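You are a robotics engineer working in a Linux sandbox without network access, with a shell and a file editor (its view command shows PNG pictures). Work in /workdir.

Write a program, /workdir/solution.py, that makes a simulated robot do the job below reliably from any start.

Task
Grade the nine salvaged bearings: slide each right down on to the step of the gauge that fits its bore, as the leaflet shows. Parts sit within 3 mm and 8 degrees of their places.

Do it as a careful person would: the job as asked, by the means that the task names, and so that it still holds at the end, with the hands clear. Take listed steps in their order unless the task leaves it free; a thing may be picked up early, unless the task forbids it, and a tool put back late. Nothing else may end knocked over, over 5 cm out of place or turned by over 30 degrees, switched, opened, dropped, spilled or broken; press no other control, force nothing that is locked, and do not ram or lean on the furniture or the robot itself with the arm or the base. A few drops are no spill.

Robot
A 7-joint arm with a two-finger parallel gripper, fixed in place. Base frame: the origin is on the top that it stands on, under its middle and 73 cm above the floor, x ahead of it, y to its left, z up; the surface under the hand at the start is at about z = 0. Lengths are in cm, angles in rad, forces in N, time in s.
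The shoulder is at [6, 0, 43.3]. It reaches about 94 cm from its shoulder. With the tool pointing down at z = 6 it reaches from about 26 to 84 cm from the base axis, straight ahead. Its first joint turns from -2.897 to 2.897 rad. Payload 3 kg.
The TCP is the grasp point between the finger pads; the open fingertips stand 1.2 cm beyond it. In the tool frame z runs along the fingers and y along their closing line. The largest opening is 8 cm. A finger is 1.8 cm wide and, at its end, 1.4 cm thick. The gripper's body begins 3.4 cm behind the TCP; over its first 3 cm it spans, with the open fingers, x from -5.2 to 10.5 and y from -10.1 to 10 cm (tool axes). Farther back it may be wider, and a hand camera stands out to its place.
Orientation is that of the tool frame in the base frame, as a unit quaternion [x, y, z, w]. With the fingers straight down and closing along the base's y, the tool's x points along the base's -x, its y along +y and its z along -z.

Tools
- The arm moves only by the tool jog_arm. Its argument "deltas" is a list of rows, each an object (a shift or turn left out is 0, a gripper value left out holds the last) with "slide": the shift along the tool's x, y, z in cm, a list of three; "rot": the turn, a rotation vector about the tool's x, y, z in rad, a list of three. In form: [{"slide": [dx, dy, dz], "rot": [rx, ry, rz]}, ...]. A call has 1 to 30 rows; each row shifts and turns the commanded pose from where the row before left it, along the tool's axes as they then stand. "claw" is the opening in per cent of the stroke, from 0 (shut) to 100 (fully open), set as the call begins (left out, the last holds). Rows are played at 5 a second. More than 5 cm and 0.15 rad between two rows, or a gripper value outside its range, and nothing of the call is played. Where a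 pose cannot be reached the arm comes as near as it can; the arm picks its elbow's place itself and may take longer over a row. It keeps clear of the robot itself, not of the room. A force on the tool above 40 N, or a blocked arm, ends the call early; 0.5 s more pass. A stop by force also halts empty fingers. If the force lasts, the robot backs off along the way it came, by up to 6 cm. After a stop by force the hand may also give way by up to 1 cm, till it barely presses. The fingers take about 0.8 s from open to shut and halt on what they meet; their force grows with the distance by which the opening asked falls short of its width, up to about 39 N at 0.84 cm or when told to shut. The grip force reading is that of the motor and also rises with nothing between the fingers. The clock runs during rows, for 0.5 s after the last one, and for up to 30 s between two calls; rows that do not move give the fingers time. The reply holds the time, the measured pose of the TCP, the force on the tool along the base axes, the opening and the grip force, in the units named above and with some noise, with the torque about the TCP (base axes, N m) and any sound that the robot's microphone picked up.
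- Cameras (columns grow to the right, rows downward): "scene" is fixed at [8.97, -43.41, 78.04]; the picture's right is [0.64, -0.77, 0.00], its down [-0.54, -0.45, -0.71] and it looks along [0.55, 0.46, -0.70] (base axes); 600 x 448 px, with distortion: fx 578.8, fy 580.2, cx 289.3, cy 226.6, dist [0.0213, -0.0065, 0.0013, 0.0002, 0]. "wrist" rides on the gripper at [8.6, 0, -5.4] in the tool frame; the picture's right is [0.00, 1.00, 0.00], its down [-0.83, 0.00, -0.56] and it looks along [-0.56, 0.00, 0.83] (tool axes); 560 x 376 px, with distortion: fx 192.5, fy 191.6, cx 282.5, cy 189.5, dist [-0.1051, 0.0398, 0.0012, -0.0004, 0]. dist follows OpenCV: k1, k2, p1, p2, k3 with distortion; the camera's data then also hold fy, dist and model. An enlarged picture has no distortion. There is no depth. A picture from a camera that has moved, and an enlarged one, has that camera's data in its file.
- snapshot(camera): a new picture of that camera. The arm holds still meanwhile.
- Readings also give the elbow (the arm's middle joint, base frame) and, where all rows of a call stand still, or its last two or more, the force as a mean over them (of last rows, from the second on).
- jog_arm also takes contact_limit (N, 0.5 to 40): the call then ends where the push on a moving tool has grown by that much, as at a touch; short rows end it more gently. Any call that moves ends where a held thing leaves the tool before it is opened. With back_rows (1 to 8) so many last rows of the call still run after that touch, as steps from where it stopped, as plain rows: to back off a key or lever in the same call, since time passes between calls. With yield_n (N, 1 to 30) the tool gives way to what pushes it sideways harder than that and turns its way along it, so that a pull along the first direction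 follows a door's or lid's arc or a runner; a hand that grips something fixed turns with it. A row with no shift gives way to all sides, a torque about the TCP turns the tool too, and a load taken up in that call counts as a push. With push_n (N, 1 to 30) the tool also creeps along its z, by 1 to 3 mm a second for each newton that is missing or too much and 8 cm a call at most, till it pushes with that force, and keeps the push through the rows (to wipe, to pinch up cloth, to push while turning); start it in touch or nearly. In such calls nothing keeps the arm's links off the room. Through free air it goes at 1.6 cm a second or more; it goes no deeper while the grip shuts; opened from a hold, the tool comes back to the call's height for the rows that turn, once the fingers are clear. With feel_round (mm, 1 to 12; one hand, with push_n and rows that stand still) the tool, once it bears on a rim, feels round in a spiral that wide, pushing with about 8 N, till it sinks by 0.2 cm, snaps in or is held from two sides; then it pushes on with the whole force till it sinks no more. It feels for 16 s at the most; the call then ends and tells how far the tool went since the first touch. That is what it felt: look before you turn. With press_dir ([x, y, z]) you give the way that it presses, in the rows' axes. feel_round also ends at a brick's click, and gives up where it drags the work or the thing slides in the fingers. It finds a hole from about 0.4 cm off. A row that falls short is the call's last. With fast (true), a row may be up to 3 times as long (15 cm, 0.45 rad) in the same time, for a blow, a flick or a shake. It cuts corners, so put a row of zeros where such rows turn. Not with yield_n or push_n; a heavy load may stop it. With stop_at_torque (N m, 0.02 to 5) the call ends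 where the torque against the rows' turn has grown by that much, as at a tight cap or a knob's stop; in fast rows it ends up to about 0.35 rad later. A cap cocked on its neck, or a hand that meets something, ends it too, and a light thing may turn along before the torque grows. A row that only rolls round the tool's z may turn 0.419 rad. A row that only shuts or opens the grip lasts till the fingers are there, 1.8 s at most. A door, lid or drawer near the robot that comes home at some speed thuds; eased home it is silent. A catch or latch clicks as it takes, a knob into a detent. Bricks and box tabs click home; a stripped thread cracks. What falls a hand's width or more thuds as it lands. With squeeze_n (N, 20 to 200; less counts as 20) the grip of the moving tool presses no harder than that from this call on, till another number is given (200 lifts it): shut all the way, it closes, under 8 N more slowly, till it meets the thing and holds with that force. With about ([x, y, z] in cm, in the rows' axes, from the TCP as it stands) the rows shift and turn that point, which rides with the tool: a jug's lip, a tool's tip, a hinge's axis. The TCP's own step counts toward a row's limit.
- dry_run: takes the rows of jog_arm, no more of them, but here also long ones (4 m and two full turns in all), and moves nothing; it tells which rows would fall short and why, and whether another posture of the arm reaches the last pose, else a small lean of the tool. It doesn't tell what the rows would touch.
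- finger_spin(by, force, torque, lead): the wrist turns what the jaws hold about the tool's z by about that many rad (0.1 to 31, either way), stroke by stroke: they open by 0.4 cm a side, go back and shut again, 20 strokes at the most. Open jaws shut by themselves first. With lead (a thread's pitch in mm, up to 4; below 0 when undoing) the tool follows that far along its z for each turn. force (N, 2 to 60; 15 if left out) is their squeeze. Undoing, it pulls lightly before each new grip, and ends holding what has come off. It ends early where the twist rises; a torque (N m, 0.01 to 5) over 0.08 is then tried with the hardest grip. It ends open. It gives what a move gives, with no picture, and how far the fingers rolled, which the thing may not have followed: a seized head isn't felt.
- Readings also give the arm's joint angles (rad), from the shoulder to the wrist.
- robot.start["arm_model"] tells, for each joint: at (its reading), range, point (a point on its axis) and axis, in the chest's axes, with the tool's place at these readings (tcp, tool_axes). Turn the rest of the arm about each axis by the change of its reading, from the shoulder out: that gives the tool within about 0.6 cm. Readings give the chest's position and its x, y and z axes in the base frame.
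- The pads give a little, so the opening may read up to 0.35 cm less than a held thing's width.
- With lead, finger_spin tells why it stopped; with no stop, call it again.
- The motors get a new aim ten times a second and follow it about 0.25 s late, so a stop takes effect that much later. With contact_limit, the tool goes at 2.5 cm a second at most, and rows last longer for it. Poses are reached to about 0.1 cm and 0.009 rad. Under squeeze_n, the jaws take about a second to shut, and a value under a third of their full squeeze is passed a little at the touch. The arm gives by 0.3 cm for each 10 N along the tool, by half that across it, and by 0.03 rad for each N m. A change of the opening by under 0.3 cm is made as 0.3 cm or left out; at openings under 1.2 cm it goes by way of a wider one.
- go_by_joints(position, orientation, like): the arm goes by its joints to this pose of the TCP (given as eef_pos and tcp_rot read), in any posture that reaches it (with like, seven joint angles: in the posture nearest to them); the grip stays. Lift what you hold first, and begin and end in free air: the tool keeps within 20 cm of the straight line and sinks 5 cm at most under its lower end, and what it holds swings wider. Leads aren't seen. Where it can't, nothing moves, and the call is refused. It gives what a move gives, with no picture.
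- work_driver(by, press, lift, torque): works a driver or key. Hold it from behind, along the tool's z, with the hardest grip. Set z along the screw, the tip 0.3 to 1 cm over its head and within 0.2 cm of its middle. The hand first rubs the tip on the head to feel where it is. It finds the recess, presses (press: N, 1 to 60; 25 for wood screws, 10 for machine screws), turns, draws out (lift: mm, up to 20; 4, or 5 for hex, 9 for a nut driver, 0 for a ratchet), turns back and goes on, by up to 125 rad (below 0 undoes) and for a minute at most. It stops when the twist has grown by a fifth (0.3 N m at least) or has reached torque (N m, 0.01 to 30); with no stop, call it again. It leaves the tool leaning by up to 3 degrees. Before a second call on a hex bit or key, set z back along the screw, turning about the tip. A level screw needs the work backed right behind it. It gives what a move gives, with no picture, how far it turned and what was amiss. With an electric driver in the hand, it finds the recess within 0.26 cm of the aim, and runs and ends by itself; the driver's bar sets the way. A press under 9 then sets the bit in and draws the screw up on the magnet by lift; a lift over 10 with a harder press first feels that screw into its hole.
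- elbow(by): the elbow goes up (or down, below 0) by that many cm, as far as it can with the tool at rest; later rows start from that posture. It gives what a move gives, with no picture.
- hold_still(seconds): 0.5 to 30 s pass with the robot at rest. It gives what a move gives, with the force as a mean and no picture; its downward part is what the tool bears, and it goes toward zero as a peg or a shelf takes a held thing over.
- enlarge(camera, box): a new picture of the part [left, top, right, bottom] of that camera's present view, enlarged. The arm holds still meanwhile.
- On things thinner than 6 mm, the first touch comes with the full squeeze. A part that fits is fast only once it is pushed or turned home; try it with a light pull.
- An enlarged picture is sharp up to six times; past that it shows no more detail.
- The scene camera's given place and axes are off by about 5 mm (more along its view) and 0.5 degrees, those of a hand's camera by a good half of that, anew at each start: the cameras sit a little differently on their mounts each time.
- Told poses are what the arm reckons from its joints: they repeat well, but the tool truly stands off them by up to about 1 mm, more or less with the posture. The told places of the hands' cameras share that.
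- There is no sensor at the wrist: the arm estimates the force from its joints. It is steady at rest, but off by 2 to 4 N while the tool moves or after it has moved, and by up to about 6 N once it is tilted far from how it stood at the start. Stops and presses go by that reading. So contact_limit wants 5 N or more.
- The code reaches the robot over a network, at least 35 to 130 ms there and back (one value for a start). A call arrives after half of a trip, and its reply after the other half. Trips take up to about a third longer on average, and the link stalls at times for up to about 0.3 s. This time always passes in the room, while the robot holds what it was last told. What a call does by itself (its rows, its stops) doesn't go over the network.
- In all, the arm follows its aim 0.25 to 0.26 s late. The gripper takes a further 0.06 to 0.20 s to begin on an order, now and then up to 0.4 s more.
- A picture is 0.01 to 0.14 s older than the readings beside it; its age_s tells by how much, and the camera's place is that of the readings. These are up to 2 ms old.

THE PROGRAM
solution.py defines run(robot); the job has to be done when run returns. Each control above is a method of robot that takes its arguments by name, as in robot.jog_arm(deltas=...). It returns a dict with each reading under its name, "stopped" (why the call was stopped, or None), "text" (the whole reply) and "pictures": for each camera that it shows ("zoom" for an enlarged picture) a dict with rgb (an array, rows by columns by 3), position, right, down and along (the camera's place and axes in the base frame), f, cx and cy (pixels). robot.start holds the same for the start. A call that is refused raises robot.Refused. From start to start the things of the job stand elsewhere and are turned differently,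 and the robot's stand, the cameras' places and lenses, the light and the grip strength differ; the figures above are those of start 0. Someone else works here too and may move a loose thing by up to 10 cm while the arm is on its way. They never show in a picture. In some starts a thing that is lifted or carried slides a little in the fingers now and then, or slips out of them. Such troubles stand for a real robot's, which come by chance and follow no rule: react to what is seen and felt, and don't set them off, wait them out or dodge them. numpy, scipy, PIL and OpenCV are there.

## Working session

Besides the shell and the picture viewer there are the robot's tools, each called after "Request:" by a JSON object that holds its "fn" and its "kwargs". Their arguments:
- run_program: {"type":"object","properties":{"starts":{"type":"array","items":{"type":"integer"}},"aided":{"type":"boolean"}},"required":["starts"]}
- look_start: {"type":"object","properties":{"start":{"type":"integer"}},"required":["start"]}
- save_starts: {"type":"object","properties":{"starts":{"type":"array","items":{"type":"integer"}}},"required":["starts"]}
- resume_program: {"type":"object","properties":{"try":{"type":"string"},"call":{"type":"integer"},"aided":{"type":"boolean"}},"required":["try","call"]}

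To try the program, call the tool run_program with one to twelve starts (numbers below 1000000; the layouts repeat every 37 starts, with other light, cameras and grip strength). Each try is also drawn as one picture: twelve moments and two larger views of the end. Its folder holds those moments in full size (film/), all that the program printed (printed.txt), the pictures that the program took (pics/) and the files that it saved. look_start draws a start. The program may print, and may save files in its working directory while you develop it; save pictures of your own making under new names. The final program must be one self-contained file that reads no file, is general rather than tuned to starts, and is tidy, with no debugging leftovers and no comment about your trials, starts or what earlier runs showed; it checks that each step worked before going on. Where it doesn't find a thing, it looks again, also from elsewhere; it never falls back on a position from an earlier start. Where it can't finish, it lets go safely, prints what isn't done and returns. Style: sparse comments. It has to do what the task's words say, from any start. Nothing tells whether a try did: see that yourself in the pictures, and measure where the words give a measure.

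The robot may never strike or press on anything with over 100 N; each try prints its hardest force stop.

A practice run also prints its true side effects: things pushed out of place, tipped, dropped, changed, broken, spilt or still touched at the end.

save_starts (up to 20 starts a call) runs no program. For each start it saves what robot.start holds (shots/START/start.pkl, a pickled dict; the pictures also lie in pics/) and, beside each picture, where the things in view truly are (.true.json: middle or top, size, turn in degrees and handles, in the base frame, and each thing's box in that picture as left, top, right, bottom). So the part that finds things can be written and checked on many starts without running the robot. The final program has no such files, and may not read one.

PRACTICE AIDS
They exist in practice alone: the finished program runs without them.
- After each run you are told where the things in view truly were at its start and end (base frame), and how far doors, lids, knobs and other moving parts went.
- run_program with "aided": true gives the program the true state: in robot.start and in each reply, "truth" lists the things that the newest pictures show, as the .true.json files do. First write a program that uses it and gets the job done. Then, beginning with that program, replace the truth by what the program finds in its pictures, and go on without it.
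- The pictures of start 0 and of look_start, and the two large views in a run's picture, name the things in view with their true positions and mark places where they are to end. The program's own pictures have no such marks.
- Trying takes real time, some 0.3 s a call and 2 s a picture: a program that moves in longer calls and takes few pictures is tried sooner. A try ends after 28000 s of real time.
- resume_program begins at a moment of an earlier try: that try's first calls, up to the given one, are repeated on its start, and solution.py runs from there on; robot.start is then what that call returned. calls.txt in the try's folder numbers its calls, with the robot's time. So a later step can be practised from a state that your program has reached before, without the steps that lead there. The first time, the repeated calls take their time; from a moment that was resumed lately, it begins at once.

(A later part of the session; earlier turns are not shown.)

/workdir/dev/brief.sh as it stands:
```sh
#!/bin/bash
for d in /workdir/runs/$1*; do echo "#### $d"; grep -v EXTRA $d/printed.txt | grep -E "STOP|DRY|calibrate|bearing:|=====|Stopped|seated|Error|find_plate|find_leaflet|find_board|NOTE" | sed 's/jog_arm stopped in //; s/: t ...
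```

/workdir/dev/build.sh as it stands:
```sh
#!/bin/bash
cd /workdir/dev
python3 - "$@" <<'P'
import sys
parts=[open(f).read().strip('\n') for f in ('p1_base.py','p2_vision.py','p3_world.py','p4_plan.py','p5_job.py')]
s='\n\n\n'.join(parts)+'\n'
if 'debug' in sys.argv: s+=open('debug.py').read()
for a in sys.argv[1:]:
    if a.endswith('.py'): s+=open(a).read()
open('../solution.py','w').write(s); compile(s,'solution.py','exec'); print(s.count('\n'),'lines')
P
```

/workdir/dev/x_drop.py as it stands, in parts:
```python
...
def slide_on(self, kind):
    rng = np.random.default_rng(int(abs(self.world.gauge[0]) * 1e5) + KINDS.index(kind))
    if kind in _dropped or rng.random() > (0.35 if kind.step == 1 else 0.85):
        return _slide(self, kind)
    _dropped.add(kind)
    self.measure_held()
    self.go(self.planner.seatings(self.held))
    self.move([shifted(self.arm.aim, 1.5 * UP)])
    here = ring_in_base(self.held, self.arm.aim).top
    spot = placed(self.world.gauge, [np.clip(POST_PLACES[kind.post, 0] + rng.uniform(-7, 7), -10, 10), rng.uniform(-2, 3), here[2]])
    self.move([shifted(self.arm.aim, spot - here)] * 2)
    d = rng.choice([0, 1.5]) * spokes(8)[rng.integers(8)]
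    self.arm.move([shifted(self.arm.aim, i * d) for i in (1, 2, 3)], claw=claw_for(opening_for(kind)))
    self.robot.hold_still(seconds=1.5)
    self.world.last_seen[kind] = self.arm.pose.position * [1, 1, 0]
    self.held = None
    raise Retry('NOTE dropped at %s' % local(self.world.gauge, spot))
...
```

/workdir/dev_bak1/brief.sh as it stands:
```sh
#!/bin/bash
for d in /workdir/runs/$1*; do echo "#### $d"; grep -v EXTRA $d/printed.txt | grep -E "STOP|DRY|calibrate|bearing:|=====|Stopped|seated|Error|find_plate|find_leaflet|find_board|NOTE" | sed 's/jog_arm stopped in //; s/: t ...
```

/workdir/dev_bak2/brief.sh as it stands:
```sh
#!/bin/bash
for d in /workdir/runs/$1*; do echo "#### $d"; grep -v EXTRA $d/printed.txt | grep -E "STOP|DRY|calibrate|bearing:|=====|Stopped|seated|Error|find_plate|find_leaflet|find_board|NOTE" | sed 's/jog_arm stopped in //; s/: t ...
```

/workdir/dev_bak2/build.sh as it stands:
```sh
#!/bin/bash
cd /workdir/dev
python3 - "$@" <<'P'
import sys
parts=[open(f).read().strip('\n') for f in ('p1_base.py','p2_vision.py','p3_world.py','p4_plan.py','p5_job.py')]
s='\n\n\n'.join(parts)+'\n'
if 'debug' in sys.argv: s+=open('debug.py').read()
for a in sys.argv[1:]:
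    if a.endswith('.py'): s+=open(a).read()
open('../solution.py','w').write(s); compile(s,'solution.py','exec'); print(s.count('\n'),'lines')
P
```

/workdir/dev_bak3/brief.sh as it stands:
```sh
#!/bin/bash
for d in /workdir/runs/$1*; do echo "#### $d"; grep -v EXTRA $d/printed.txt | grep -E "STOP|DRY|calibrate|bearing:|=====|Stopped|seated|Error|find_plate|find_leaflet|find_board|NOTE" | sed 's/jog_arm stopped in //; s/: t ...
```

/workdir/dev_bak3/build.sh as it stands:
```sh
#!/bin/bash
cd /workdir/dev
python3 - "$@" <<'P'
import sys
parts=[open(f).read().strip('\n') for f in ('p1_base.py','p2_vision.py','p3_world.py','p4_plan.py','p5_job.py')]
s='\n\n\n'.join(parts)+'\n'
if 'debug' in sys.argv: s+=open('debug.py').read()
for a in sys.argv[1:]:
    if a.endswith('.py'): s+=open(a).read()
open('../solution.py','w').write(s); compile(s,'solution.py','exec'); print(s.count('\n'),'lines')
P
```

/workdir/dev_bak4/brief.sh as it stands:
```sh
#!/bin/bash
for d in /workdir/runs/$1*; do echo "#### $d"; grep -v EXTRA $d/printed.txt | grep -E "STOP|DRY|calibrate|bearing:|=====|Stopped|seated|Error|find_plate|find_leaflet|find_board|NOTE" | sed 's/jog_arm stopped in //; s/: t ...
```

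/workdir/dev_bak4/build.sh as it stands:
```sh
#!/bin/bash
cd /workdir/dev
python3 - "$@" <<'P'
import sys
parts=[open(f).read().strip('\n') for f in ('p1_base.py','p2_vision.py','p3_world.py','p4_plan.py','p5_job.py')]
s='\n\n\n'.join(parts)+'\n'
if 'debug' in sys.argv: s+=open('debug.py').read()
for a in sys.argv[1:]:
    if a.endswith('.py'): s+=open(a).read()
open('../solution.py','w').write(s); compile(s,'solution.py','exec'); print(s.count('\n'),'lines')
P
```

Request:
{"fn": "run_program", "kwargs": {"starts": [39,54,73,43,60,47,7,35], "aided": true}}

```text
start 39: the program ran to its end; ended at 400 s after 241 calls; force stops 0; side effects: none; picture: runs/021_start39/film.png
truly, at the start (base frame, cm): large black bearing middle [82.0, 18.0, 1.9], turned 0.0 degrees; medium red bearing middle [86.7, 7.3, 1.8], turned -108.0 degrees; small blue bearing middle [41.6, -2.8, 1.7], turned -88.0 degrees; large red bearing middle [30.0, 16.1, 1.4], turned 76.0 degrees; medium blue bearing middle [41.5, 19.9, 1.8], turned 17.0 degrees; small black bearing middle [81.0, 9.0, 1.7], turned 0.0 degrees; large blue bearing middle [78.3, -5.2, 1.7], turned -138.0 degrees; medium black bearing middle [30.7, 24.0, 0.6], turned -143.0 degrees; small red bearing middle [38.1, 5.2, 1.6], turned 36.0 degrees; leaflet middle [69.7, 38.2, 13.3], turned -5.0 degrees
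truly, at the end (base frame, cm): large black bearing middle [82.0, 18.0, 1.9], turned 0.0 degrees; medium red bearing middle [86.7, 7.3, 1.8], turned -108.0 degrees; small blue bearing middle [41.6, -2.8, 1.7], turned -88.0 degrees; large red bearing middle [30.0, 16.1, 1.4], turned 76.0 degrees; medium blue bearing middle [41.5, 19.9, 1.8], turned 17.0 degrees; small black bearing middle [81.0, 9.0, 1.7], turned 0.0 degrees; large blue bearing middle [78.3, -5.2, 1.7], turned -138.0 degrees; medium black bearing middle [30.7, 24.0, 0.6], turned -143.0 degrees; small red bearing middle [38.1, 5.2, 1.6], turned 36.0 degrees; bearing gauge middle [63.0, 11.5, 5.3], turned 0.0 degrees; bearing board middle [63.0, 10.0, 0.6], turned 0.0 degrees; leaflet middle [69.7, 38.2, 13.3], turned -5.0 degrees

start 54: the program ran to its end; ended at 425 s after 245 calls; force stops 0; side effects: none; picture: runs/021_start54/film.png
truly, at the start (base frame, cm): large black bearing middle [14.5, 65.9, 1.9], turned 23.0 degrees; medium red bearing middle [30.1, 74.6, 1.8], turned 177.0 degrees; small blue bearing middle [40.1, 32.5, 1.4], turned 164.0 degrees; large red bearing middle [29.8, 20.9, 2.0], turned -115.0 degrees; medium blue bearing middle [13.9, 30.3, 1.8], turned -94.0 degrees; small black bearing middle [30.1, 66.0, 1.7], turned -69.0 degrees; large blue bearing middle [38.0, 71.5, 1.9], turned -13.0 degrees; medium black bearing middle [21.9, 26.3, 1.8], turned -24.0 degrees; small red bearing middle [33.8, 29.6, 1.6], turned 21.0 degrees; leaflet middle [-3.0, 43.7, 13.3], turned 96.0 degrees; bearing gauge middle [23.5, 48.0, 5.3], turned 90.0 degrees; bearing board middle [25.0, 48.0, 0.6], turned 90.0 degrees
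truly, at the end (base frame, cm): large black bearing middle [14.5, 65.9, 1.9], turned 23.0 degrees; medium red bearing middle [30.1, 74.6, 1.8], turned 177.0 degrees; small blue bearing middle [40.1, 32.5, 1.4], turned 164.0 degrees; large red bearing middle [29.8, 20.9, 2.0], turned -115.0 degrees; medium blue bearing middle [13.9, 30.3, 1.8], turned -94.0 degrees; small black bearing middle [30.1, 66.0, 1.7], turned -69.0 degrees; large blue bearing middle [38.0, 71.5, 1.9], turned -13.0 degrees; medium black bearing middle [21.9, 26.3, 1.8], turned -24.0 degrees; small red bearing middle [33.8, 29.6, 1.6], turned 21.0 degrees; leaflet middle [-3.0, 43.7, 13.3], turned 96.0 degrees; bearing gauge middle [23.5, 48.0, 5.3], turned 90.0 degrees; bearing board middle [25.0, 48.0, 0.6], turned 90.0 degrees

start 73: the program ran to its end; ended at 454 s after 235 calls; force stops 0; side effects: none; picture: runs/021_start73/film.png
truly, at the start (base frame, cm): large black bearing middle [72.4, 11.6, 1.9], turned -167.0 degrees; medium red bearing middle [86.9, -0.7, 0.6], turned -93.0 degrees; small blue bearing middle [32.5, -13.2, 1.7], turned 133.0 degrees; large red bearing middle [28.8, -5.4, 2.0], turned -101.0 degrees; medium blue bearing middle [34.3, 7.0, 1.8], turned -125.0 degrees; small black bearing middle [72.3, -3.3, 1.7], turned -134.0 degrees; large blue bearing middle [79.3, -11.3, 1.9], turned -94.0 degrees; medium black bearing middle [25.0, 4.0, 1.8], turned 84.0 degrees; small red bearing middle [35.0, -2.2, 1.6], turned 175.0 degrees; leaflet middle [47.3, 30.3, 13.3], turned -1.0 degrees; bearing gauge middle [53.0, 1.5, 5.3], turned 0.0 degrees; bearing board middle [53.0, 0.0, 0.6], turned 0.0 degrees
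truly, at the end (base frame, cm): large black bearing middle [72.4, 11.6, 1.9], turned -167.0 degrees; medium red bearing middle [86.9, -0.7, 0.6], turned -93.0 degrees; small blue bearing middle [32.5, -13.2, 1.7], turned 133.0 degrees; large red bearing middle [28.8, -5.4, 2.0], turned -101.0 degrees; medium blue bearing middle [34.3, 7.0, 1.8], turned -125.0 degrees; small black bearing middle [72.3, -3.3, 1.7], turned -134.0 degrees; large blue bearing middle [79.3, -11.3, 1.9], turned -94.0 degrees; medium black bearing middle [25.0, 4.0, 1.8], turned 84.0 degrees; small red bearing middle [35.0, -2.2, 1.6], turned 175.0 degrees; bearing gauge middle [53.0, 1.5, 5.3], turned 0.0 degrees; bearing board middle [53.0, 0.0, 0.6], turned 0.0 degrees; leaflet middle [47.3, 30.3, 13.3], turned -1.0 degrees

start 43: the program ran to its end; ended at 434 s after 244 calls; force stops 0; side effects: none; picture: runs/021_start43/film.png
truly, at the start (base frame, cm): large black bearing middle [67.2, -41.7, 1.9], turned -45.0 degrees; medium red bearing middle [71.9, -49.7, 1.8], turned 92.0 degrees; small blue bearing middle [25.7, -21.9, 1.7], turned -109.0 degrees; large red bearing middle [29.7, -15.6, 2.0], turned -45.0 degrees; medium blue bearing middle [41.0, -11.9, 1.8], turned -134.0 degrees; small black bearing middle [60.9, -48.3, 1.7], turned -66.0 degrees; large blue bearing middle [55.9, -58.5, 1.9], turned -166.0 degrees; medium black bearing middle [33.7, -6.9, 1.8], turned -145.0 degrees; small red bearing middle [36.6, -23.3, 1.6], turned -94.0 degrees; leaflet middle [73.5, -18.9, 13.3], turned -42.0 degrees
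truly, at the end (base frame, cm): large black bearing middle [67.2, -41.7, 1.9], turned -45.0 degrees; medium red bearing middle [71.9, -49.7, 1.8], turned 92.0 degrees; small blue bearing middle [25.7, -21.9, 1.7], turned -109.0 degrees; large red bearing middle [29.7, -15.6, 2.0], turned -45.0 degrees; medium blue bearing middle [41.0, -11.9, 1.8], turned -134.0 degrees; small black bearing middle [60.9, -48.3, 1.7], turned -66.0 degrees; large blue bearing middle [55.9, -58.5, 1.9], turned -166.0 degrees; medium black bearing middle [33.7, -6.9, 1.8], turned -145.0 degrees; small red bearing middle [36.6, -23.3, 1.6], turned -94.0 degrees; leaflet middle [73.5, -18.9, 13.3], turned -42.0 degrees; bearing gauge middle [49.1, -32.9, 5.3], turned -45.0 degrees; bearing board middle [48.1, -33.9, 0.6], turned -45.0 degrees

start 60: the program ran to its end; ended at 440 s after 247 calls; force stops 0; side effects: none; picture: runs/021_start60/film.png
truly, at the start (base frame, cm): large black bearing middle [45.2, 63.6, 1.9], turned 45.0 degrees; medium red bearing middle [53.1, 66.8, 1.8], turned 88.0 degrees; small blue bearing middle [28.2, 24.4, 1.7], turned 121.0 degrees; large red bearing middle [18.9, 24.0, 2.0], turned -80.0 degrees; medium blue bearing middle [13.4, 38.8, 1.8], turned -159.0 degrees; small black bearing middle [58.4, 58.0, 1.7], turned -74.0 degrees; large blue bearing middle [64.2, 51.8, 1.9], turned -21.0 degrees; medium black bearing middle [10.5, 29.4, 1.8], turned 142.0 degrees; small red bearing middle [22.3, 32.2, 1.6], turned 131.0 degrees; bearing gauge middle [36.4, 45.6, 5.3], turned 45.0 degrees; bearing board middle [37.5, 44.6, 0.6], turned 45.0 degrees; leaflet middle [21.5, 70.0, 13.3], turned 45.0 degrees
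truly, at the end (base frame, cm): large black bearing middle [45.2, 63.6, 1.9], turned 45.0 degrees; medium red bearing middle [53.1, 66.8, 1.8], turned 88.0 degrees; small blue bearing middle [28.2, 24.4, 1.7], turned 121.0 degrees; large red bearing middle [18.9, 24.0, 2.0], turned -80.0 degrees; medium blue bearing middle [13.4, 38.8, 1.8], turned -159.0 degrees; small black bearing middle [58.4, 58.0, 1.7], turned -74.0 degrees; large blue bearing middle [64.2, 51.8, 1.9], turned -21.0 degrees; medium black bearing middle [10.5, 29.4, 1.8], turned 142.0 degrees; small red bearing middle [22.3, 32.2, 1.6], turned 131.0 degrees; bearing gauge middle [36.4, 45.6, 5.3], turned 45.0 degrees; bearing board middle [37.5, 44.6, 0.6], turned 45.0 degrees; leaflet middle [21.5, 70.0, 13.3], turned 45.0 degrees

start 47: the program ran to its end; ended at 424 s after 248 calls; force stops 0; side effects: none; picture: runs/021_start47/film.png
truly, at the start (base frame, cm): large black bearing middle [81.4, 13.8, 1.9], turned 89.0 degrees; medium red bearing middle [85.5, 1.7, 1.8], turned -116.0 degrees; small blue bearing middle [38.2, -5.5, 1.7], turned -123.0 degrees; large red bearing middle [24.5, 11.2, 0.8], turned 174.0 degrees; medium blue bearing middle [39.5, 13.5, 1.8], turned 0.0 degrees; small black bearing middle [75.4, -0.7, 1.7], turned -147.0 degrees; large blue bearing middle [79.7, -8.4, 1.9], turned 107.0 degrees; medium black bearing middle [32.3, 15.9, 1.8], turned 118.0 degrees; small red bearing middle [33.8, 2.1, 1.6], turned -56.0 degrees
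truly, at the end (base frame, cm): large black bearing middle [81.4, 13.8, 1.9], turned 89.0 degrees; medium red bearing middle [85.5, 1.7, 1.8], turned -116.0 degrees; small blue bearing middle [38.2, -5.5, 1.7], turned -123.0 degrees; large red bearing middle [24.5, 11.2, 0.8], turned 174.0 degrees; medium blue bearing middle [39.5, 13.5, 1.8], turned 0.0 degrees; small black bearing middle [75.4, -0.7, 1.7], turned -147.0 degrees; large blue bearing middle [79.7, -8.4, 1.9], turned 107.0 degrees; medium black bearing middle [32.3, 15.9, 1.8], turned 118.0 degrees; small red bearing middle [33.8, 2.1, 1.6], turned -56.0 degrees; bearing gauge middle [58.0, 6.5, 5.3], turned 0.0 degrees; bearing board middle [58.0, 5.0, 0.6], turned 0.0 degrees; leaflet middle [60.5, 36.8, 13.3], turned 14.0 degrees

start 7: the program ran to its end; ended at 463 s after 246 calls; force stops 0; side effects: none; picture: runs/021_start7/film.png
truly, at the start (base frame, cm): large black bearing middle [43.6, 67.0, 1.9], turned 90.0 degrees; medium red bearing middle [56.6, 62.9, 1.8], turned 45.0 degrees; small blue bearing middle [31.1, 25.5, 1.7], turned 45.0 degrees; large red bearing middle [22.8, 26.2, 2.0], turned 130.0 degrees; medium blue bearing middle [21.8, 36.3, 1.8], turned 95.0 degrees; small black bearing middle [53.7, 57.1, 1.7], turned -7.0 degrees; large blue bearing middle [54.9, 47.9, 1.9], turned 66.0 degrees; medium black bearing middle [2.7, 31.3, 0.6], turned -138.0 degrees; small red bearing middle [25.5, 31.8, 1.6], turned 45.0 degrees; leaflet middle [15.9, 65.7, 13.3], turned 48.0 degrees; bearing gauge middle [36.4, 45.6, 5.3], turned 45.0 degrees; bearing board middle [37.5, 44.5, 0.6], turned 45.0 degrees
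truly, at the end (base frame, cm): large black bearing middle [43.6, 67.0, 1.9], turned 90.0 degrees; medium red bearing middle [56.6, 62.9, 1.8], turned 45.0 degrees; small blue bearing middle [31.1, 25.5, 1.7], turned 45.0 degrees; large red bearing middle [22.8, 26.2, 2.0], turned 130.0 degrees; medium blue bearing middle [21.8, 36.3, 1.8], turned 95.0 degrees; small black bearing middle [53.7, 57.1, 1.7], turned -7.0 degrees; large blue bearing middle [54.9, 47.9, 1.9], turned 66.0 degrees; medium black bearing middle [2.7, 31.3, 0.6], turned -138.0 degrees; small red bearing middle [25.5, 31.8, 1.6], turned 45.0 degrees; leaflet middle [15.9, 65.7, 13.3], turned 48.0 degrees; bearing gauge middle [36.4, 45.6, 5.3], turned 45.0 degrees; bearing board middle [37.5, 44.5, 0.6], turned 45.0 degrees

start 35: the program ran to its end; ended at 424 s after 247 calls; force stops 0; side effects: none; picture: runs/021_start35/film.png
truly, at the start (base frame, cm): large black bearing middle [64.3, 41.5, 1.9], turned 128.0 degrees; medium red bearing middle [74.2, 38.5, 1.4], turned -15.0 degrees; small blue bearing middle [47.8, -4.8, 1.7], turned -29.0 degrees; large red bearing middle [34.0, -5.4, 2.0], turned -18.0 degrees; medium blue bearing middle [35.0, 6.0, 1.8], turned -135.0 degrees; small black bearing middle [64.1, 31.3, 1.7], turned 46.0 degrees; large blue bearing middle [73.3, 22.0, 1.9], turned 173.0 degrees; medium black bearing middle [27.6, 7.3, 1.8], turned -93.0 degrees; small red bearing middle [41.1, 5.0, 1.6], turned -102.0 degrees; bearing gauge middle [50.6, 17.3, 5.3], turned 45.0 degrees; bearing board middle [51.6, 16.3, 0.6], turned 45.0 degrees; leaflet middle [32.9, 41.2, 13.3], turned 55.0 degrees
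truly, at the end (base frame, cm): large black bearing middle [64.3, 41.5, 1.9], turned 128.0 degrees; medium red bearing middle [74.2, 38.5, 1.4], turned -15.0 degrees; small blue bearing middle [47.8, -4.8, 1.7], turned -29.0 degrees; large red bearing middle [34.0, -5.4, 2.0], turned -18.0 degrees; medium blue bearing middle [35.0, 6.0, 1.8], turned -135.0 degrees; small black bearing middle [64.1, 31.3, 1.7], turned 46.0 degrees; large blue bearing middle [73.3, 22.0, 1.9], turned 173.0 degrees; medium black bearing middle [27.6, 7.3, 1.8], turned -93.0 degrees; small red bearing middle [41.1, 5.0, 1.6], turned -102.0 degrees; leaflet middle [32.9, 41.2, 13.3], turned 55.0 degrees; bearing gauge middle [50.6, 17.3, 5.3], turned 45.0 degrees; bearing board middle [51.6, 16.3, 0.6], turned 45.0 degrees
```

```bash
cd /workdir/dev; ./brief.sh 021 | cut -c1-190; python - <<'E'
import cv2,numpy as np
a=cv2.imread('/workdir/runs/021_start54/film.png')[:600]; b=cv2.imread('/workdir/runs/021_start7/film.png')[:600]
cv2.imwrite('/tmp/v.png',np.vstack([a,b]))
E
```

```text
#### /workdir/runs/021_start35
  [   8 0.9] find_plate: ('#1', ('ERR', ([ 0.02, -0.55, -0.42])), 0.58)
  [  20 0.7] find_leaflet: (('ERR', ([ 0.52, -0.03, -1.1 ])), 0.64)
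  [  64 0.1] calibrate: (([ 0.17, -0.09,  0.29]), ([ 0.86,  4.26, -0.38]), ('ERR', ([ 0.06, -0.  , -0.13])), ([0.06, 0.09, 0.08, 0.07, 0.08, 0.07]))
  [  66 0.7] find_leaflet: (('ERR', ([ 0.31, -0.12, -0.08])), 0.64)
  [  68 0.7] find_board: (('ERR', ([ 0.19, -0.13, -0.13])), 0.69)
NOTE search over
  [ 560 0.4] find_leaflet: (('ERR', ([ 0.31, -0.19, -0.47])), 0.64)
NOTE leaflet ('ERR', ([ 0.31, -0.12, -0.08])) (([33.21, 41.01,  0.95]), np.float64(0.64408921264112))
Not seated: large black, large red, large blue, medium red, medium blue, medium black, small blue, small black, small red
#### /workdir/runs/021_start39
  [  10 0.9] find_plate: ('#1', ('ERR', ([  0.  ,  -0.5 , 179.74])), 0.74)
  [  21 0.7] find_leaflet: (('ERR', ([0.43, 0.14, 0.99])), 0.53)
  [  64 0.1] calibrate: (([ 0.12, -0.13, -0.64]), ([ 2.47, -1.13,  0.37]), ('ERR', ([ 0.05, -0.02, -0.48])), ([0.07, 0.05, 0.09, 0.06, 0.07, 0.07]))
  [  67 0.7] find_leaflet: (('ERR', ([ 0.18, -0.11, -0.6 ])), 0.53)
  [  70 0.7] find_board: (('ERR', ([-0.07, -0.21, -0.36])), 0.86)
NOTE search over
  [ 545 0.4] find_leaflet: (('ERR', ([ 0.07,  0.21, -0.59])), 0.67)
NOTE leaflet ('ERR', ([ 0.18, -0.11, -0.6 ])) (([69.77, 38.41,  6.19]), np.float64(0.6694686254486442))
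Not seated: large black, large red, large blue, medium red, medium blue, medium black, small blue, small black, small red
#### /workdir/runs/021_start43
  [   7 1.0] find_plate: ('#1', ([ 48.5 , -32.62, 134.58]), 0.59)
  [  19 0.6] find_leaflet: (('ERR', ([-0.19, -0.52, -0.8 ])), 0.65)
  [  66 0.1] calibrate: (([ 0.1 ,  0.05, -0.2 ]), ([-3.88,  3.05, -0.73]), ('ERR', ([ 0.03,  0.01, -0.41])), ([0.06, 0.09, 0.06, 0.12, 0.09, 0.07]))
  [  69 0.6] find_leaflet: (('ERR', ([-0.07, -0.27, -0.8 ])), 0.66)
  [  72 0.7] find_board: (('ERR', ([-0.16,  0.08, -0.18])), 0.75)
NOTE search over
  [ 578 0.4] find_leaflet: (('ERR', ([-0.11, -0.18, -1.03])), 0.72)
NOTE leaflet ('ERR', ([-0.07, -0.27, -0.8 ])) (([ 73.39, -19.08,   5.53]), np.float64(0.7179872060660273))
Not seated: large black, large red, large blue, medium red, medium blue, medium black, small blue, small black, small red
#### /workdir/runs/021_start47
  [   9 1.0] find_plate: ('#1', ('ERR', ([-0.25, -0.25,  0.  ])), 0.73)
  [  20 0.7] find_leaflet: (('ERR', ([ 0.12, -0.17, -0.25])), 0.71)
  [  65 0.1] calibrate: (([-0.09,  0.11, -0.32]), ([ 1.4 ,  1.8 , -0.33]), ('ERR', ([ 0.07, -0.03,  0.14])), ([0.1 , 0.11, 0.05, 0.03, 0.09, 0.1 ]))
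  [  68 0.7] find_leaflet: (('ERR', ([ 0.  , -0.05, -0.25])), 0.7)
  [  70 0.7] find_board: (('ERR', ([ 0.07, -0.09,  0.14])), 0.85)
NOTE search over
  [ 569 0.3] find_leaflet: (('ERR', ([-0.13, -0.07, -0.68])), 0.65)
NOTE leaflet ('ERR', ([ 0.  , -0.05, -0.25])) (([60.37, 36.73,  0.23]), np.float64(0.6515989853069186))
Not seated: large black, large red, large blue, medium red, medium blue, medium black, small blue, small black, small red
#### /workdir/runs/021_start54
  [  13 0.9] find_plate: ('#1', ('ERR', ([ 1.  , -1.  , -4.22])), 0.21)
  [  21 1.0] find_plate: ('#2', ('ERR', ([ 0.25, -0.25, -0.31])), 0.63)
  [  34 0.7] find_leaflet: (('ERR', ([ 0.22,  0.07, -0.17])), 0.7)
  [  73 0.1] calibrate: (([-0.07,  0.05, -0.44]), ([-1.22,  1.94, -0.59]), ('ERR', ([-0.  , -0.01, -0.36])), ([0.08, 0.08, 0.02, 0.06, 0.07, 0.05]))
  [  74 0.7] find_leaflet: (('ERR', ([-0.02, -0.06, -0.06])), 0.7)
  [  76 0.7] find_board: (('ERR', ([ 0.06, -0.07, -0.12])), 0.86)
NOTE search over
  [ 582 0.4] find_leaflet: (('ERR', ([ 0.09, -0.05, -0.34])), 0.73)
NOTE leaflet ('ERR', ([-0.02, -0.06, -0.06])) (([-2.91, 43.65,  1.67]), np.float64(0.7309451130713569))
Not seated: large black, large red, large blue, medium red, medium blue, medium black, small blue, small black, small red
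#### /workdir/runs/021_start60
  [  14 1.0] find_plate: ('#1', ('ERR', ([-0.15, -0.23, -0.16])), 0.73)
  [  28 0.7] find_leaflet: (('ERR', ([ 0.05, -0.51,  1.09])), 0.66)
  [  68 0.1] calibrate: (([-0.37,  0.29, -0.29]), ([-3.53, -3.62,  0.55]), ('ERR', ([ 0.05,  0.06, -0.06])), ([0.15, 0.09, 0.08, 0.09, 0.18, 0.16]))
  [  72 0.7] find_leaflet: (('ERR', ([0.13, 0.08, 0.18])), 0.71)
  [  74 0.7] find_board: (('ERR', ([ 0.07, -0.01,  0.17])), 0.82)
NOTE search over
  [ 598 0.4] find_leaflet: (('ERR', ([ 0.04,  0.09, -0.06])), 0.65)
NOTE leaflet ('ERR', ([0.13, 0.08, 0.18])) (([21.54, 70.09,  0.78]), np.float64(0.6547956466674805))
Not seated: large black, large red, large blue, medium red, medium blue, medium black, small blue, small black, small red
#### /workdir/runs/021_start7
  [  13 1.0] find_plate: ('#1', ('ERR', ([-0.27, -0.73, -0.42])), 0.67)
  [  26 0.7] find_leaflet: (('ERR', ([ 0.02, -0.29,  0.34])), 0.69)
  [  71 0.1] calibrate: (([0.01, 0.07, 0.5 ]), ([ 1.62,  3.13, -1.06]), ('ERR', ([-0.01, -0.08,  0.13])), ([0.17, 0.09, 0.08, 0.05, 0.11, 0.09]))
  [  73 0.7] find_leaflet: (('ERR', ([ 0.12, -0.23,  0.22])), 0.76)
  [  75 0.7] find_board: (('ERR', ([ 0.01, -0.1 , -0.1 ])), 0.86)
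NOTE search over
  [ 641 0.3] find_leaflet: (('ERR', ([ 0.14, -0.17,  0.43])), 0.72)
NOTE leaflet ('ERR', ([ 0.12, -0.23,  0.22])) (([16.04, 65.53,  0.85]), np.float64(0.7198046979028732))
Not seated: large black, large red, large blue, medium red, medium blue, medium black, small blue, small black, small red
#### /workdir/runs/021_start73
  [   8 0.9] find_plate: ('#1', ('ERR', ([-0.5, -0.5,  0. ])), 0.63)
  [  18 0.6] find_leaflet: (('ERR', ([ 0.58, -0.55,  1.91])), 0.65)
  [  58 0.1] calibrate: (([ 0.42, -0.27,  0.66]), ([-4.4 , -2.36,  1.08]), ('ERR', ([-0.01, -0.01, -0.01])), ([0.11, 0.19, 0.1 , 0.17, 0.14, 0.17]))
  [  60 0.7] find_leaflet: (('ERR', ([-0.17, -0.05, -0.48])), 0.74)
  [  61 0.7] find_board: (('ERR', ([-0.07, -0.07, -0.12])), 0.81)
NOTE search over
  [ 860 0.4] find_leaflet: (('ERR', ([-0.18,  0.06,  0.65])), 0.67)
NOTE leaflet ('ERR', ([-0.17, -0.05, -0.48])) (([47.12, 30.36, -0.01]), np.float64(0.6672580176964402))
Not seated: large black, large red, large blue, medium red, medium blue, medium black, small blue, small black, small red
```

View /tmp/v.png

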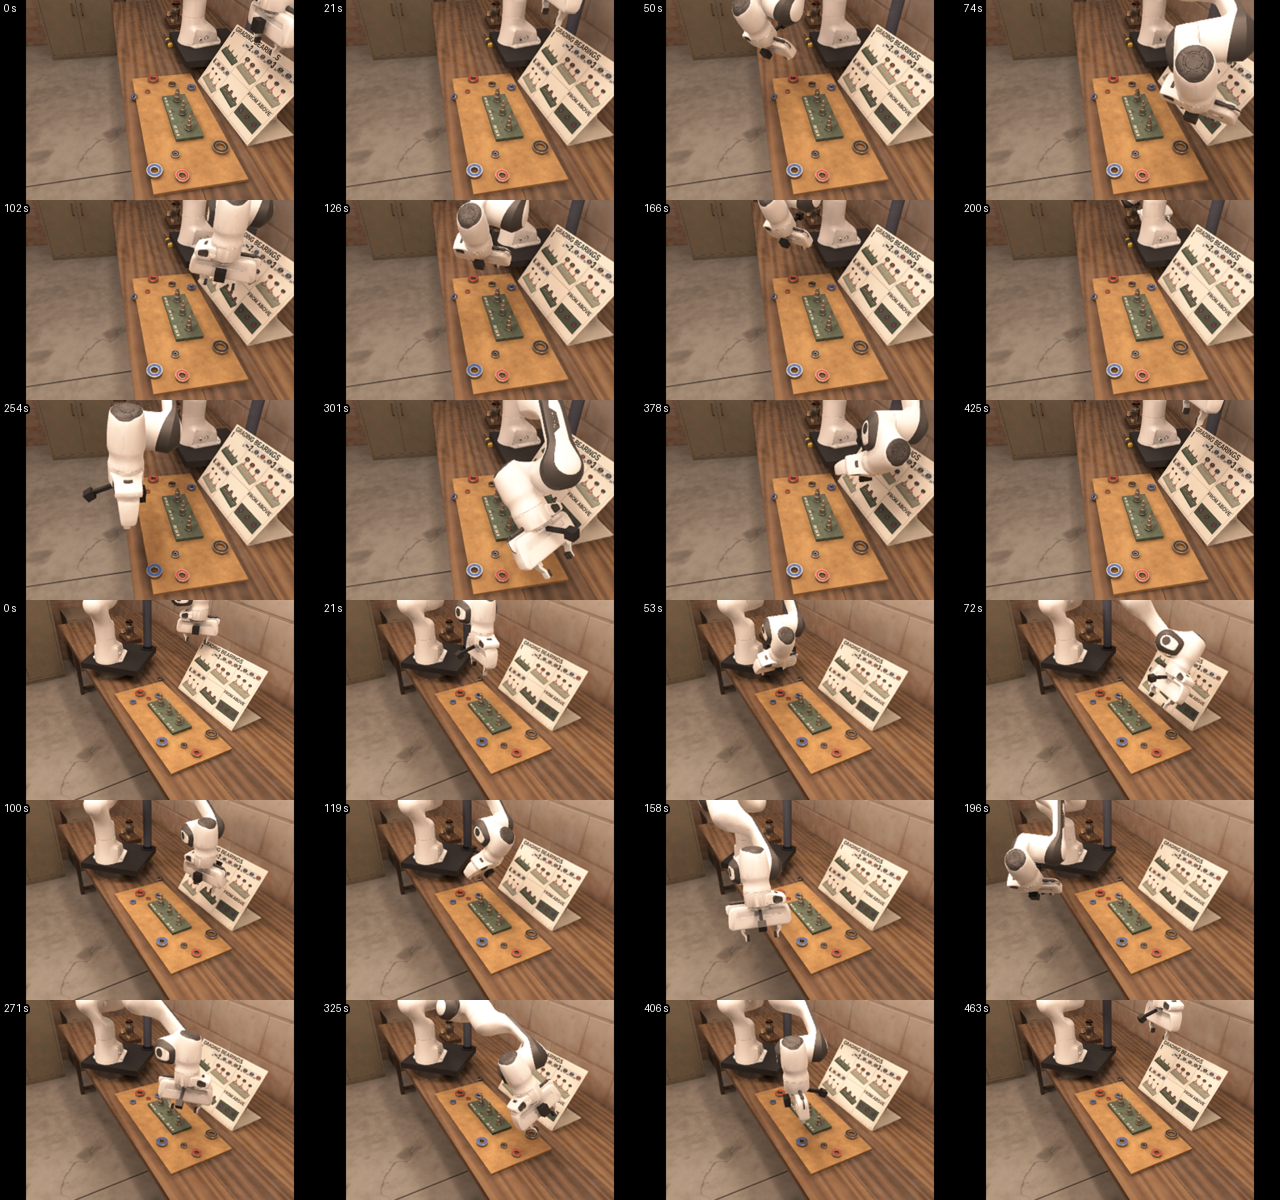

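```bash
cd /workdir/dev; sed -e 's/^    spot = placed(self.world.gauge.*/    post = kind.post if rng.random() < 0.4 else rng.integers(3); off = rng.uniform(0, kind.bore + 0.3) * spokes(36)[rng.integers(36)]\n    spot = self.world.feet()[post] + off + (here[2] - rng.uniform(0, 2)) * UP/' -e 's/^    d = rng.choice.*/    d = 0 * UP/' -e 's/(0.35 if kind.step == 1 else 0.85)/0.6/' -e "s/    self.move(\[shifted(self.arm.aim, spot - here)\] \* 2)/    self.move([shifted(self.arm.aim, (spot - here) * [1, 1, 0])] + [shifted(self.arm.aim, spot - here)] * 2)/" x_drop.py > x_drop2.py; cat x_drop2.py; ./build.sh debug x_drop2.py
```

```text
LIMIT = 5000
_slide = Job.slide_on
_dropped = set()
def slide_on(self, kind):
    rng = np.random.default_rng(int(abs(self.world.gauge[0]) * 1e5) + KINDS.index(kind))
    if kind in _dropped or rng.random() > 0.6:
        return _slide(self, kind)
    _dropped.add(kind)
    self.measure_held()
    self.go(self.planner.seatings(self.held))
    self.move([shifted(self.arm.aim, 1.5 * UP)])
    here = ring_in_base(self.held, self.arm.aim).top
    post = kind.post if rng.random() < 0.4 else rng.integers(3); off = rng.uniform(0, kind.bore + 0.3) * spokes(36)[rng.integers(36)]
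    spot = self.world.feet()[post] + off + (here[2] - rng.uniform(0, 2)) * UP
    self.move([shifted(self.arm.aim, (spot - here) * [1, 1, 0])] + [shifted(self.arm.aim, spot - here)] * 2)
    d = 0 * UP
    self.arm.move([shifted(self.arm.aim, i * d) for i in (1, 2, 3)], claw=claw_for(opening_for(kind)))
    self.robot.hold_still(seconds=1.5)
    self.world.last_seen[kind] = self.arm.pose.position * [1, 1, 0]
    self.held = None
    raise Retry('NOTE dropped at %s' % local(self.world.gauge, spot))
Job.slide_on = slide_on
_pick = Job.pick
def pick(self, kind):
    r = self.world.loose[kind]
    if kind in _dropped: print('   NOTE pick', kind.name, 'local', local(self.world.gauge, middle_of(r)), 'tilt %.0f' % np.degrees(angle(r.normal, UP)), 'score %.2f' % r.score)
    return _pick(self, kind)
Job.pick = pick
1462 lines
```

Request:
{"fn": "run_program", "kwargs": {"starts": [50,51,52,56,58,59,62,63], "aided": true}}

```text
start 50: the program ran to its end; ended at 1455 s after 725 calls; force stops 0; side effects: bg on the floor; picture: runs/022_start50/film.png
truly, at the start (base frame, cm): large black bearing middle [75.6, 21.2, 1.9], turned 138.0 degrees; medium red bearing middle [81.7, 7.1, 1.8], turned -66.0 degrees; small blue bearing middle [34.4, -5.7, 1.2], turned 40.0 degrees; large red bearing middle [32.8, 13.4, 2.0], turned 118.0 degrees; medium blue bearing middle [41.8, 21.3, 1.8], turned -155.0 degrees; small black bearing middle [79.3, 13.3, 1.7], turned -71.0 degrees; large blue bearing middle [75.9, -5.2, 1.7], turned -93.0 degrees; medium black bearing middle [24.7, 16.6, 0.6], turned 74.0 degrees; small red bearing middle [37.5, 3.4, 1.6], turned 86.0 degrees; bearing gauge middle [58.0, 11.5, 5.3], turned 0.0 degrees; bearing board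 middle [58.0, 10.0, 0.6], turned 0.0 degrees
truly, at the end (base frame, cm): large black bearing middle [49.5, 12.0, 4.3], turned -33.0 degrees; medium red bearing middle [49.5, 12.0, 6.2], turned 130.0 degrees; small blue bearing middle [49.5, 12.0, 8.0], turned 137.0 degrees; large red bearing middle [58.0, 12.0, 4.4], turned 128.0 degrees; medium blue bearing middle [58.0, 12.0, 6.4], turned 113.0 degrees; large blue bearing middle [66.5, 12.0, 4.3], turned -134.0 degrees; medium black bearing middle [66.5, 12.0, 6.3], turned -123.0 degrees; small red bearing middle [66.5, 12.0, 7.9], turned 101.0 degrees; cross screwdriver middle [-13.0, 21.5, 1.5], turned 180.0 degrees

start 51: the program ran to its end; ended at 603 s after 319 calls; force stops 0; side effects: none; picture: runs/022_start51/film.png
truly, at the start (base frame, cm): large black bearing middle [59.4, 35.4, 1.9], turned 45.0 degrees; medium red bearing middle [70.7, 34.7, 1.8], turned 45.0 degrees; small blue bearing middle [39.7, -5.9, 1.7], turned -172.0 degrees; large red bearing middle [32.0, -3.2, 2.0], turned 5.0 degrees; medium blue bearing middle [32.5, 9.2, 1.8], turned 45.0 degrees; small black bearing middle [65.0, 28.3, 1.7], turned 45.0 degrees; large blue bearing middle [74.0, 28.5, 1.9], turned 153.0 degrees; medium black bearing middle [20.5, 0.2, 0.6], turned 29.0 degrees; small red bearing middle [36.1, 2.7, 1.6], turned -125.0 degrees; bearing gauge middle [50.6, 17.3, 5.3], turned 45.0 degrees; bearing board middle [51.6, 16.3, 0.6], turned 45.0 degrees; leaflet middle [31.2, 38.6, 13.3], turned 53.0 degrees
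truly, at the end (base frame, cm): large black bearing middle [44.1, 11.7, 4.3], turned 90.0 degrees; medium red bearing middle [44.2, 11.7, 6.2], turned -60.0 degrees; small blue bearing middle [44.2, 11.7, 8.0], turned -96.0 degrees; large red bearing middle [50.2, 17.7, 4.4], turned 155.0 degrees; medium blue bearing middle [50.2, 17.7, 6.4], turned 45.0 degrees; small black bearing middle [50.2, 17.7, 8.2], turned 44.0 degrees; large blue bearing middle [56.2, 23.7, 4.3], turned -117.0 degrees; medium black bearing middle [56.2, 23.7, 6.3], turned -33.0 degrees; small red bearing middle [56.2, 23.7, 7.9], turned -6.0 degrees; bearing gauge middle [50.5, 17.3, 5.3], turned 45.0 degrees; bearing board middle [51.6, 16.3, 0.6], turned 45.0 degrees; leaflet middle [31.2, 38.6, 13.3], turned 53.0 degrees

start 52: the program ran to its end; ended at 2094 s after 982 calls; force stops 0; side effects: none; picture: runs/022_start52/film.png
truly, at the start (base frame, cm): large black bearing middle [79.0, 13.3, 1.9], turned 146.0 degrees; medium red bearing middle [89.4, 4.9, 1.4], turned 33.0 degrees; small blue bearing middle [39.2, -6.5, 1.7], turned 60.0 degrees; large red bearing middle [25.4, -1.8, 1.4], turned -176.0 degrees; medium blue bearing middle [39.1, 16.5, 1.8], turned 21.0 degrees; small black bearing middle [76.0, 4.0, 1.7], turned 0.0 degrees; large blue bearing middle [73.2, -4.2, 1.9], turned -146.0 degrees; medium black bearing middle [32.7, 17.6, 1.8], turned -92.0 degrees; small red bearing middle [34.5, 9.3, 1.6], turned -30.0 degrees
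truly, at the end (base frame, cm): large black bearing middle [49.5, 6.9, 4.3], turned 117.0 degrees; medium red bearing middle [49.5, 7.0, 6.2], turned 60.0 degrees; small blue bearing middle [49.5, 7.0, 8.0], turned 90.0 degrees; large red bearing middle [58.0, 6.9, 4.4], turned -26.0 degrees; small black bearing middle [76.0, 4.0, 1.7], turned 0.0 degrees; large blue bearing middle [66.5, 6.9, 4.3], turned -113.0 degrees; medium black bearing middle [66.5, 7.0, 6.3], turned -119.0 degrees; small red bearing middle [66.5, 6.9, 7.9], turned 114.0 degrees; bearing gauge middle [58.0, 6.5, 5.3], turned 0.0 degrees; bearing board middle [58.0, 5.0, 0.6], turned 0.0 degrees; leaflet middle [63.3, 34.3, 13.3], turned 7.0 degrees

start 56: the program ran to its end; ended at 2665 s after 1701 calls; force stops 0; side effects: none; picture: runs/022_start56/film.png
truly, at the start (base frame, cm): large black bearing middle [72.5, 15.9, 1.9], turned 38.0 degrees; medium red bearing middle [78.6, 0.3, 1.8], turned 67.0 degrees; small blue bearing middle [31.5, -5.2, 1.7], turned 107.0 degrees; large red bearing middle [26.2, 7.6, 2.0], turned -70.0 degrees; medium blue bearing middle [38.0, 16.8, 1.8], turned -70.0 degrees; small black bearing middle [71.4, 6.4, 1.7], turned -45.0 degrees; large blue bearing middle [69.1, -9.3, 1.9], turned 168.0 degrees; medium black bearing middle [28.0, 15.6, 1.8], turned 18.0 degrees; small red bearing middle [36.6, 7.0, 1.6], turned -73.0 degrees; bearing gauge middle [53.0, 6.5, 5.3], turned 0.0 degrees; bearing board middle [53.0, 5.0, 0.6], turned 0.0 degrees; leaflet middle [49.3, 34.6, 13.3], turned 9.0 degrees
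truly, at the end (base frame, cm): large black bearing middle [44.4, 6.9, 4.3], turned -23.0 degrees; medium red bearing middle [44.4, 7.0, 6.2], turned 7.0 degrees; small blue bearing middle [44.4, 7.0, 8.0], turned 119.0 degrees; large red bearing middle [52.9, 7.0, 4.4], turned 62.0 degrees; medium blue bearing middle [52.9, 7.0, 6.4], turned -131.0 degrees; small black bearing middle [61.5, 7.1, 8.0], turned -46.0 degrees; large blue bearing middle [61.4, 7.0, 4.3], turned 138.0 degrees; medium black bearing middle [61.4, 7.0, 6.3], turned 9.0 degrees; small red bearing middle [53.0, -5.1, 1.6], turned 146.0 degrees; leaflet middle [49.3, 34.6, 13.3], turned 9.0 degrees; bearing gauge middle [52.9, 6.5, 5.3], turned 0.0 degrees; bearing board middle [53.0, 5.0, 0.6], turned 0.0 degrees

start 58: the program ran to its end; ended at 1829 s after 760 calls; force stops 0; side effects: bg on the floor; picture: runs/022_start58/film.png
truly, at the start (base frame, cm): large black bearing middle [80.6, 19.2, 1.9], turned 35.0 degrees; medium red bearing middle [84.5, 9.5, 1.8], turned 0.0 degrees; small blue bearing middle [36.0, 0.4, 1.7], turned 142.0 degrees; large red bearing middle [30.8, 8.9, 2.0], turned -22.0 degrees; medium blue bearing middle [37.5, 22.5, 1.8], turned -7.0 degrees; small black bearing middle [76.0, 9.0, 1.7], turned 0.0 degrees; large blue bearing middle [74.8, 0.5, 1.9], turned -28.0 degrees; medium black bearing middle [29.8, 16.4, 1.8], turned 138.0 degrees; small red bearing middle [39.0, 5.4, 1.6], turned -176.0 degrees; leaflet middle [44.9, 37.0, 13.3], turned -2.0 degrees
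truly, at the end (base frame, cm): large black bearing middle [49.5, 12.0, 4.3], turned 106.0 degrees; medium red bearing middle [49.5, 12.0, 6.2], turned -3.0 degrees; small blue bearing middle [49.5, 12.0, 8.0], turned 141.0 degrees; large red bearing middle [58.0, 12.0, 4.4], turned 18.0 degrees; medium blue bearing middle [61.2, -114.4, -71.0], turned -90.0 degrees; small black bearing middle [76.0, 9.0, 1.7], turned 0.0 degrees; large blue bearing middle [66.5, 12.0, 4.3], turned -93.0 degrees; medium black bearing middle [66.5, 12.0, 6.3], turned 132.0 degrees; small red bearing middle [66.5, 12.0, 7.9], turned 77.0 degrees; bearing gauge middle [58.0, 11.5, 5.3], turned 0.0 degrees; bearing board middle [58.0, 10.0, 0.6], turned 0.0 degrees; leaflet middle [44.9, 37.0, 13.3], turned -2.0 degrees

start 59: the program ran to its end; ended at 648 s after 327 calls; force stops 0; side effects: none; picture: runs/022_start59/film.png
truly, at the start (base frame, cm): large black bearing middle [80.1, 18.6, 1.9], turned -104.0 degrees; medium red bearing middle [88.4, 9.4, 1.8], turned -150.0 degrees; small blue bearing middle [42.1, -5.6, 1.2], turned -72.0 degrees; large red bearing middle [33.6, 4.3, 2.0], turned 120.0 degrees; medium blue bearing middle [39.5, 18.5, 1.8], turned 0.0 degrees; small black bearing middle [74.4, 8.2, 1.7], turned -67.0 degrees; large blue bearing middle [78.3, -1.7, 1.9], turned -9.0 degrees; medium black bearing middle [29.0, 18.7, 1.8], turned -30.0 degrees; small red bearing middle [40.5, 9.5, 1.6], turned 0.0 degrees; leaflet middle [52.0, 40.1, 13.3], turned 9.0 degrees; bearing gauge middle [58.0, 11.5, 5.3], turned 0.0 degrees; bearing board middle [58.0, 10.0, 0.6], turned 0.0 degrees
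truly, at the end (base frame, cm): large black bearing middle [49.5, 12.0, 4.3], turned -149.0 degrees; medium red bearing middle [49.5, 12.0, 6.2], turned -2.0 degrees; small blue bearing middle [49.5, 12.0, 8.0], turned -107.0 degrees; large red bearing middle [58.0, 11.9, 4.4], turned -135.0 degrees; medium blue bearing middle [58.0, 11.9, 6.4], turned -46.0 degrees; small black bearing middle [58.0, 12.0, 8.2], turned -66.0 degrees; large blue bearing middle [66.5, 12.0, 4.3], turned 21.0 degrees; medium black bearing middle [66.5, 12.0, 6.3], turned 13.0 degrees; small red bearing middle [66.5, 12.0, 7.9], turned -104.0 degrees; bearing gauge middle [58.0, 11.5, 5.3], turned 0.0 degrees; bearing board middle [58.0, 10.0, 0.6], turned 0.0 degrees; leaflet middle [52.0, 40.1, 13.3], turned 9.0 degrees

start 62: the program ran to its end; ended at 2216 s after 1023 calls; force stops 0; side effects: bg on the floor; bg on the floor; picture: runs/022_start62/film.png
truly, at the start (base frame, cm): large black bearing middle [76.5, 20.9, 1.9], turned -161.0 degrees; medium red bearing middle [84.5, 9.5, 1.8], turned 0.0 degrees; small blue bearing middle [38.9, -3.1, 1.7], turned -99.0 degrees; large red bearing middle [35.7, 11.1, 2.0], turned -162.0 degrees; medium blue bearing middle [38.8, 20.8, 1.8], turned 33.0 degrees; small black bearing middle [76.6, 14.2, 1.7], turned 98.0 degrees; large blue bearing middle [82.1, -0.4, 1.9], turned -8.0 degrees; medium black bearing middle [27.9, 25.4, 1.3], turned -167.0 degrees; small red bearing middle [41.9, 12.2, 1.6], turned 28.0 degrees; bearing gauge middle [58.0, 11.5, 5.3], turned 0.0 degrees; bearing board middle [58.0, 10.0, 0.6], turned 0.0 degrees; leaflet middle [55.5, 38.6, 13.3], turned -4.0 degrees
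truly, at the end (base frame, cm): large black bearing middle [49.5, 12.0, 4.3], turned -56.0 degrees; medium red bearing middle [84.7, -161.7, -72.4], turned 132.0 degrees; small blue bearing middle [38.9, -3.1, 1.7], turned -99.0 degrees; large red bearing middle [58.0, 12.0, 4.4], turned 96.0 degrees; medium blue bearing middle [58.0, 12.0, 6.4], turned -14.0 degrees; small black bearing middle [58.0, 12.0, 8.2], turned 88.0 degrees; large blue bearing middle [66.5, 12.0, 4.3], turned -37.0 degrees; medium black bearing middle [66.5, 12.0, 6.3], turned 134.0 degrees; cross screwdriver middle [-13.0, 21.5, 1.5], turned -180.0 degrees; leaflet middle [55.5, 38.6, 13.3], turned -4.0 degrees

start 63: the program ran to its end; ended at 565 s after 293 calls; force stops 0; side effects: none; picture: runs/022_start63/film.png
truly, at the start (base frame, cm): large black bearing middle [74.9, 6.7, 1.9], turned 91.0 degrees; medium red bearing middle [79.5, -0.5, 1.8], turned 0.0 degrees; small blue bearing middle [38.5, -15.5, 1.2], turned -115.0 degrees; large red bearing middle [27.0, 0.0, 2.0], turned 0.0 degrees; medium blue bearing middle [36.7, 12.2, 1.8], turned 126.0 degrees; small black bearing middle [71.8, -1.9, 1.7], turned 95.0 degrees; large blue bearing middle [72.0, -11.1, 1.9], turned 170.0 degrees; medium black bearing middle [23.1, 7.9, 1.8], turned 88.0 degrees; small red bearing middle [29.0, -6.7, 1.6], turned 34.0 degrees; bearing gauge middle [53.0, 1.5, 5.3], turned 0.0 degrees; bearing board middle [53.0, 0.0, 0.6], turned 0.0 degrees
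truly, at the end (base frame, cm): large black bearing middle [44.5, 2.0, 4.3], turned 91.0 degrees; medium red bearing middle [44.5, 2.0, 6.2], turned -90.0 degrees; small blue bearing middle [44.5, 2.0, 8.0], turned -23.0 degrees; large red bearing middle [53.0, 2.0, 4.4], turned -91.0 degrees; medium blue bearing middle [53.0, 2.0, 6.4], turned 171.0 degrees; small black bearing middle [53.0, 2.0, 8.2], turned -168.0 degrees; large blue bearing middle [61.5, 2.0, 4.3], turned 113.0 degrees; medium black bearing middle [61.5, 2.0, 6.3], turned -50.0 degrees; small red bearing middle [61.5, 2.0, 7.9], turned 50.0 degrees; bearing gauge middle [53.0, 1.5, 5.3], turned 0.0 degrees; bearing board middle [53.0, 0.0, 0.6], turned 0.0 degrees; leaflet middle [47.4, 30.8, 13.3], turned 1.0 degrees
```

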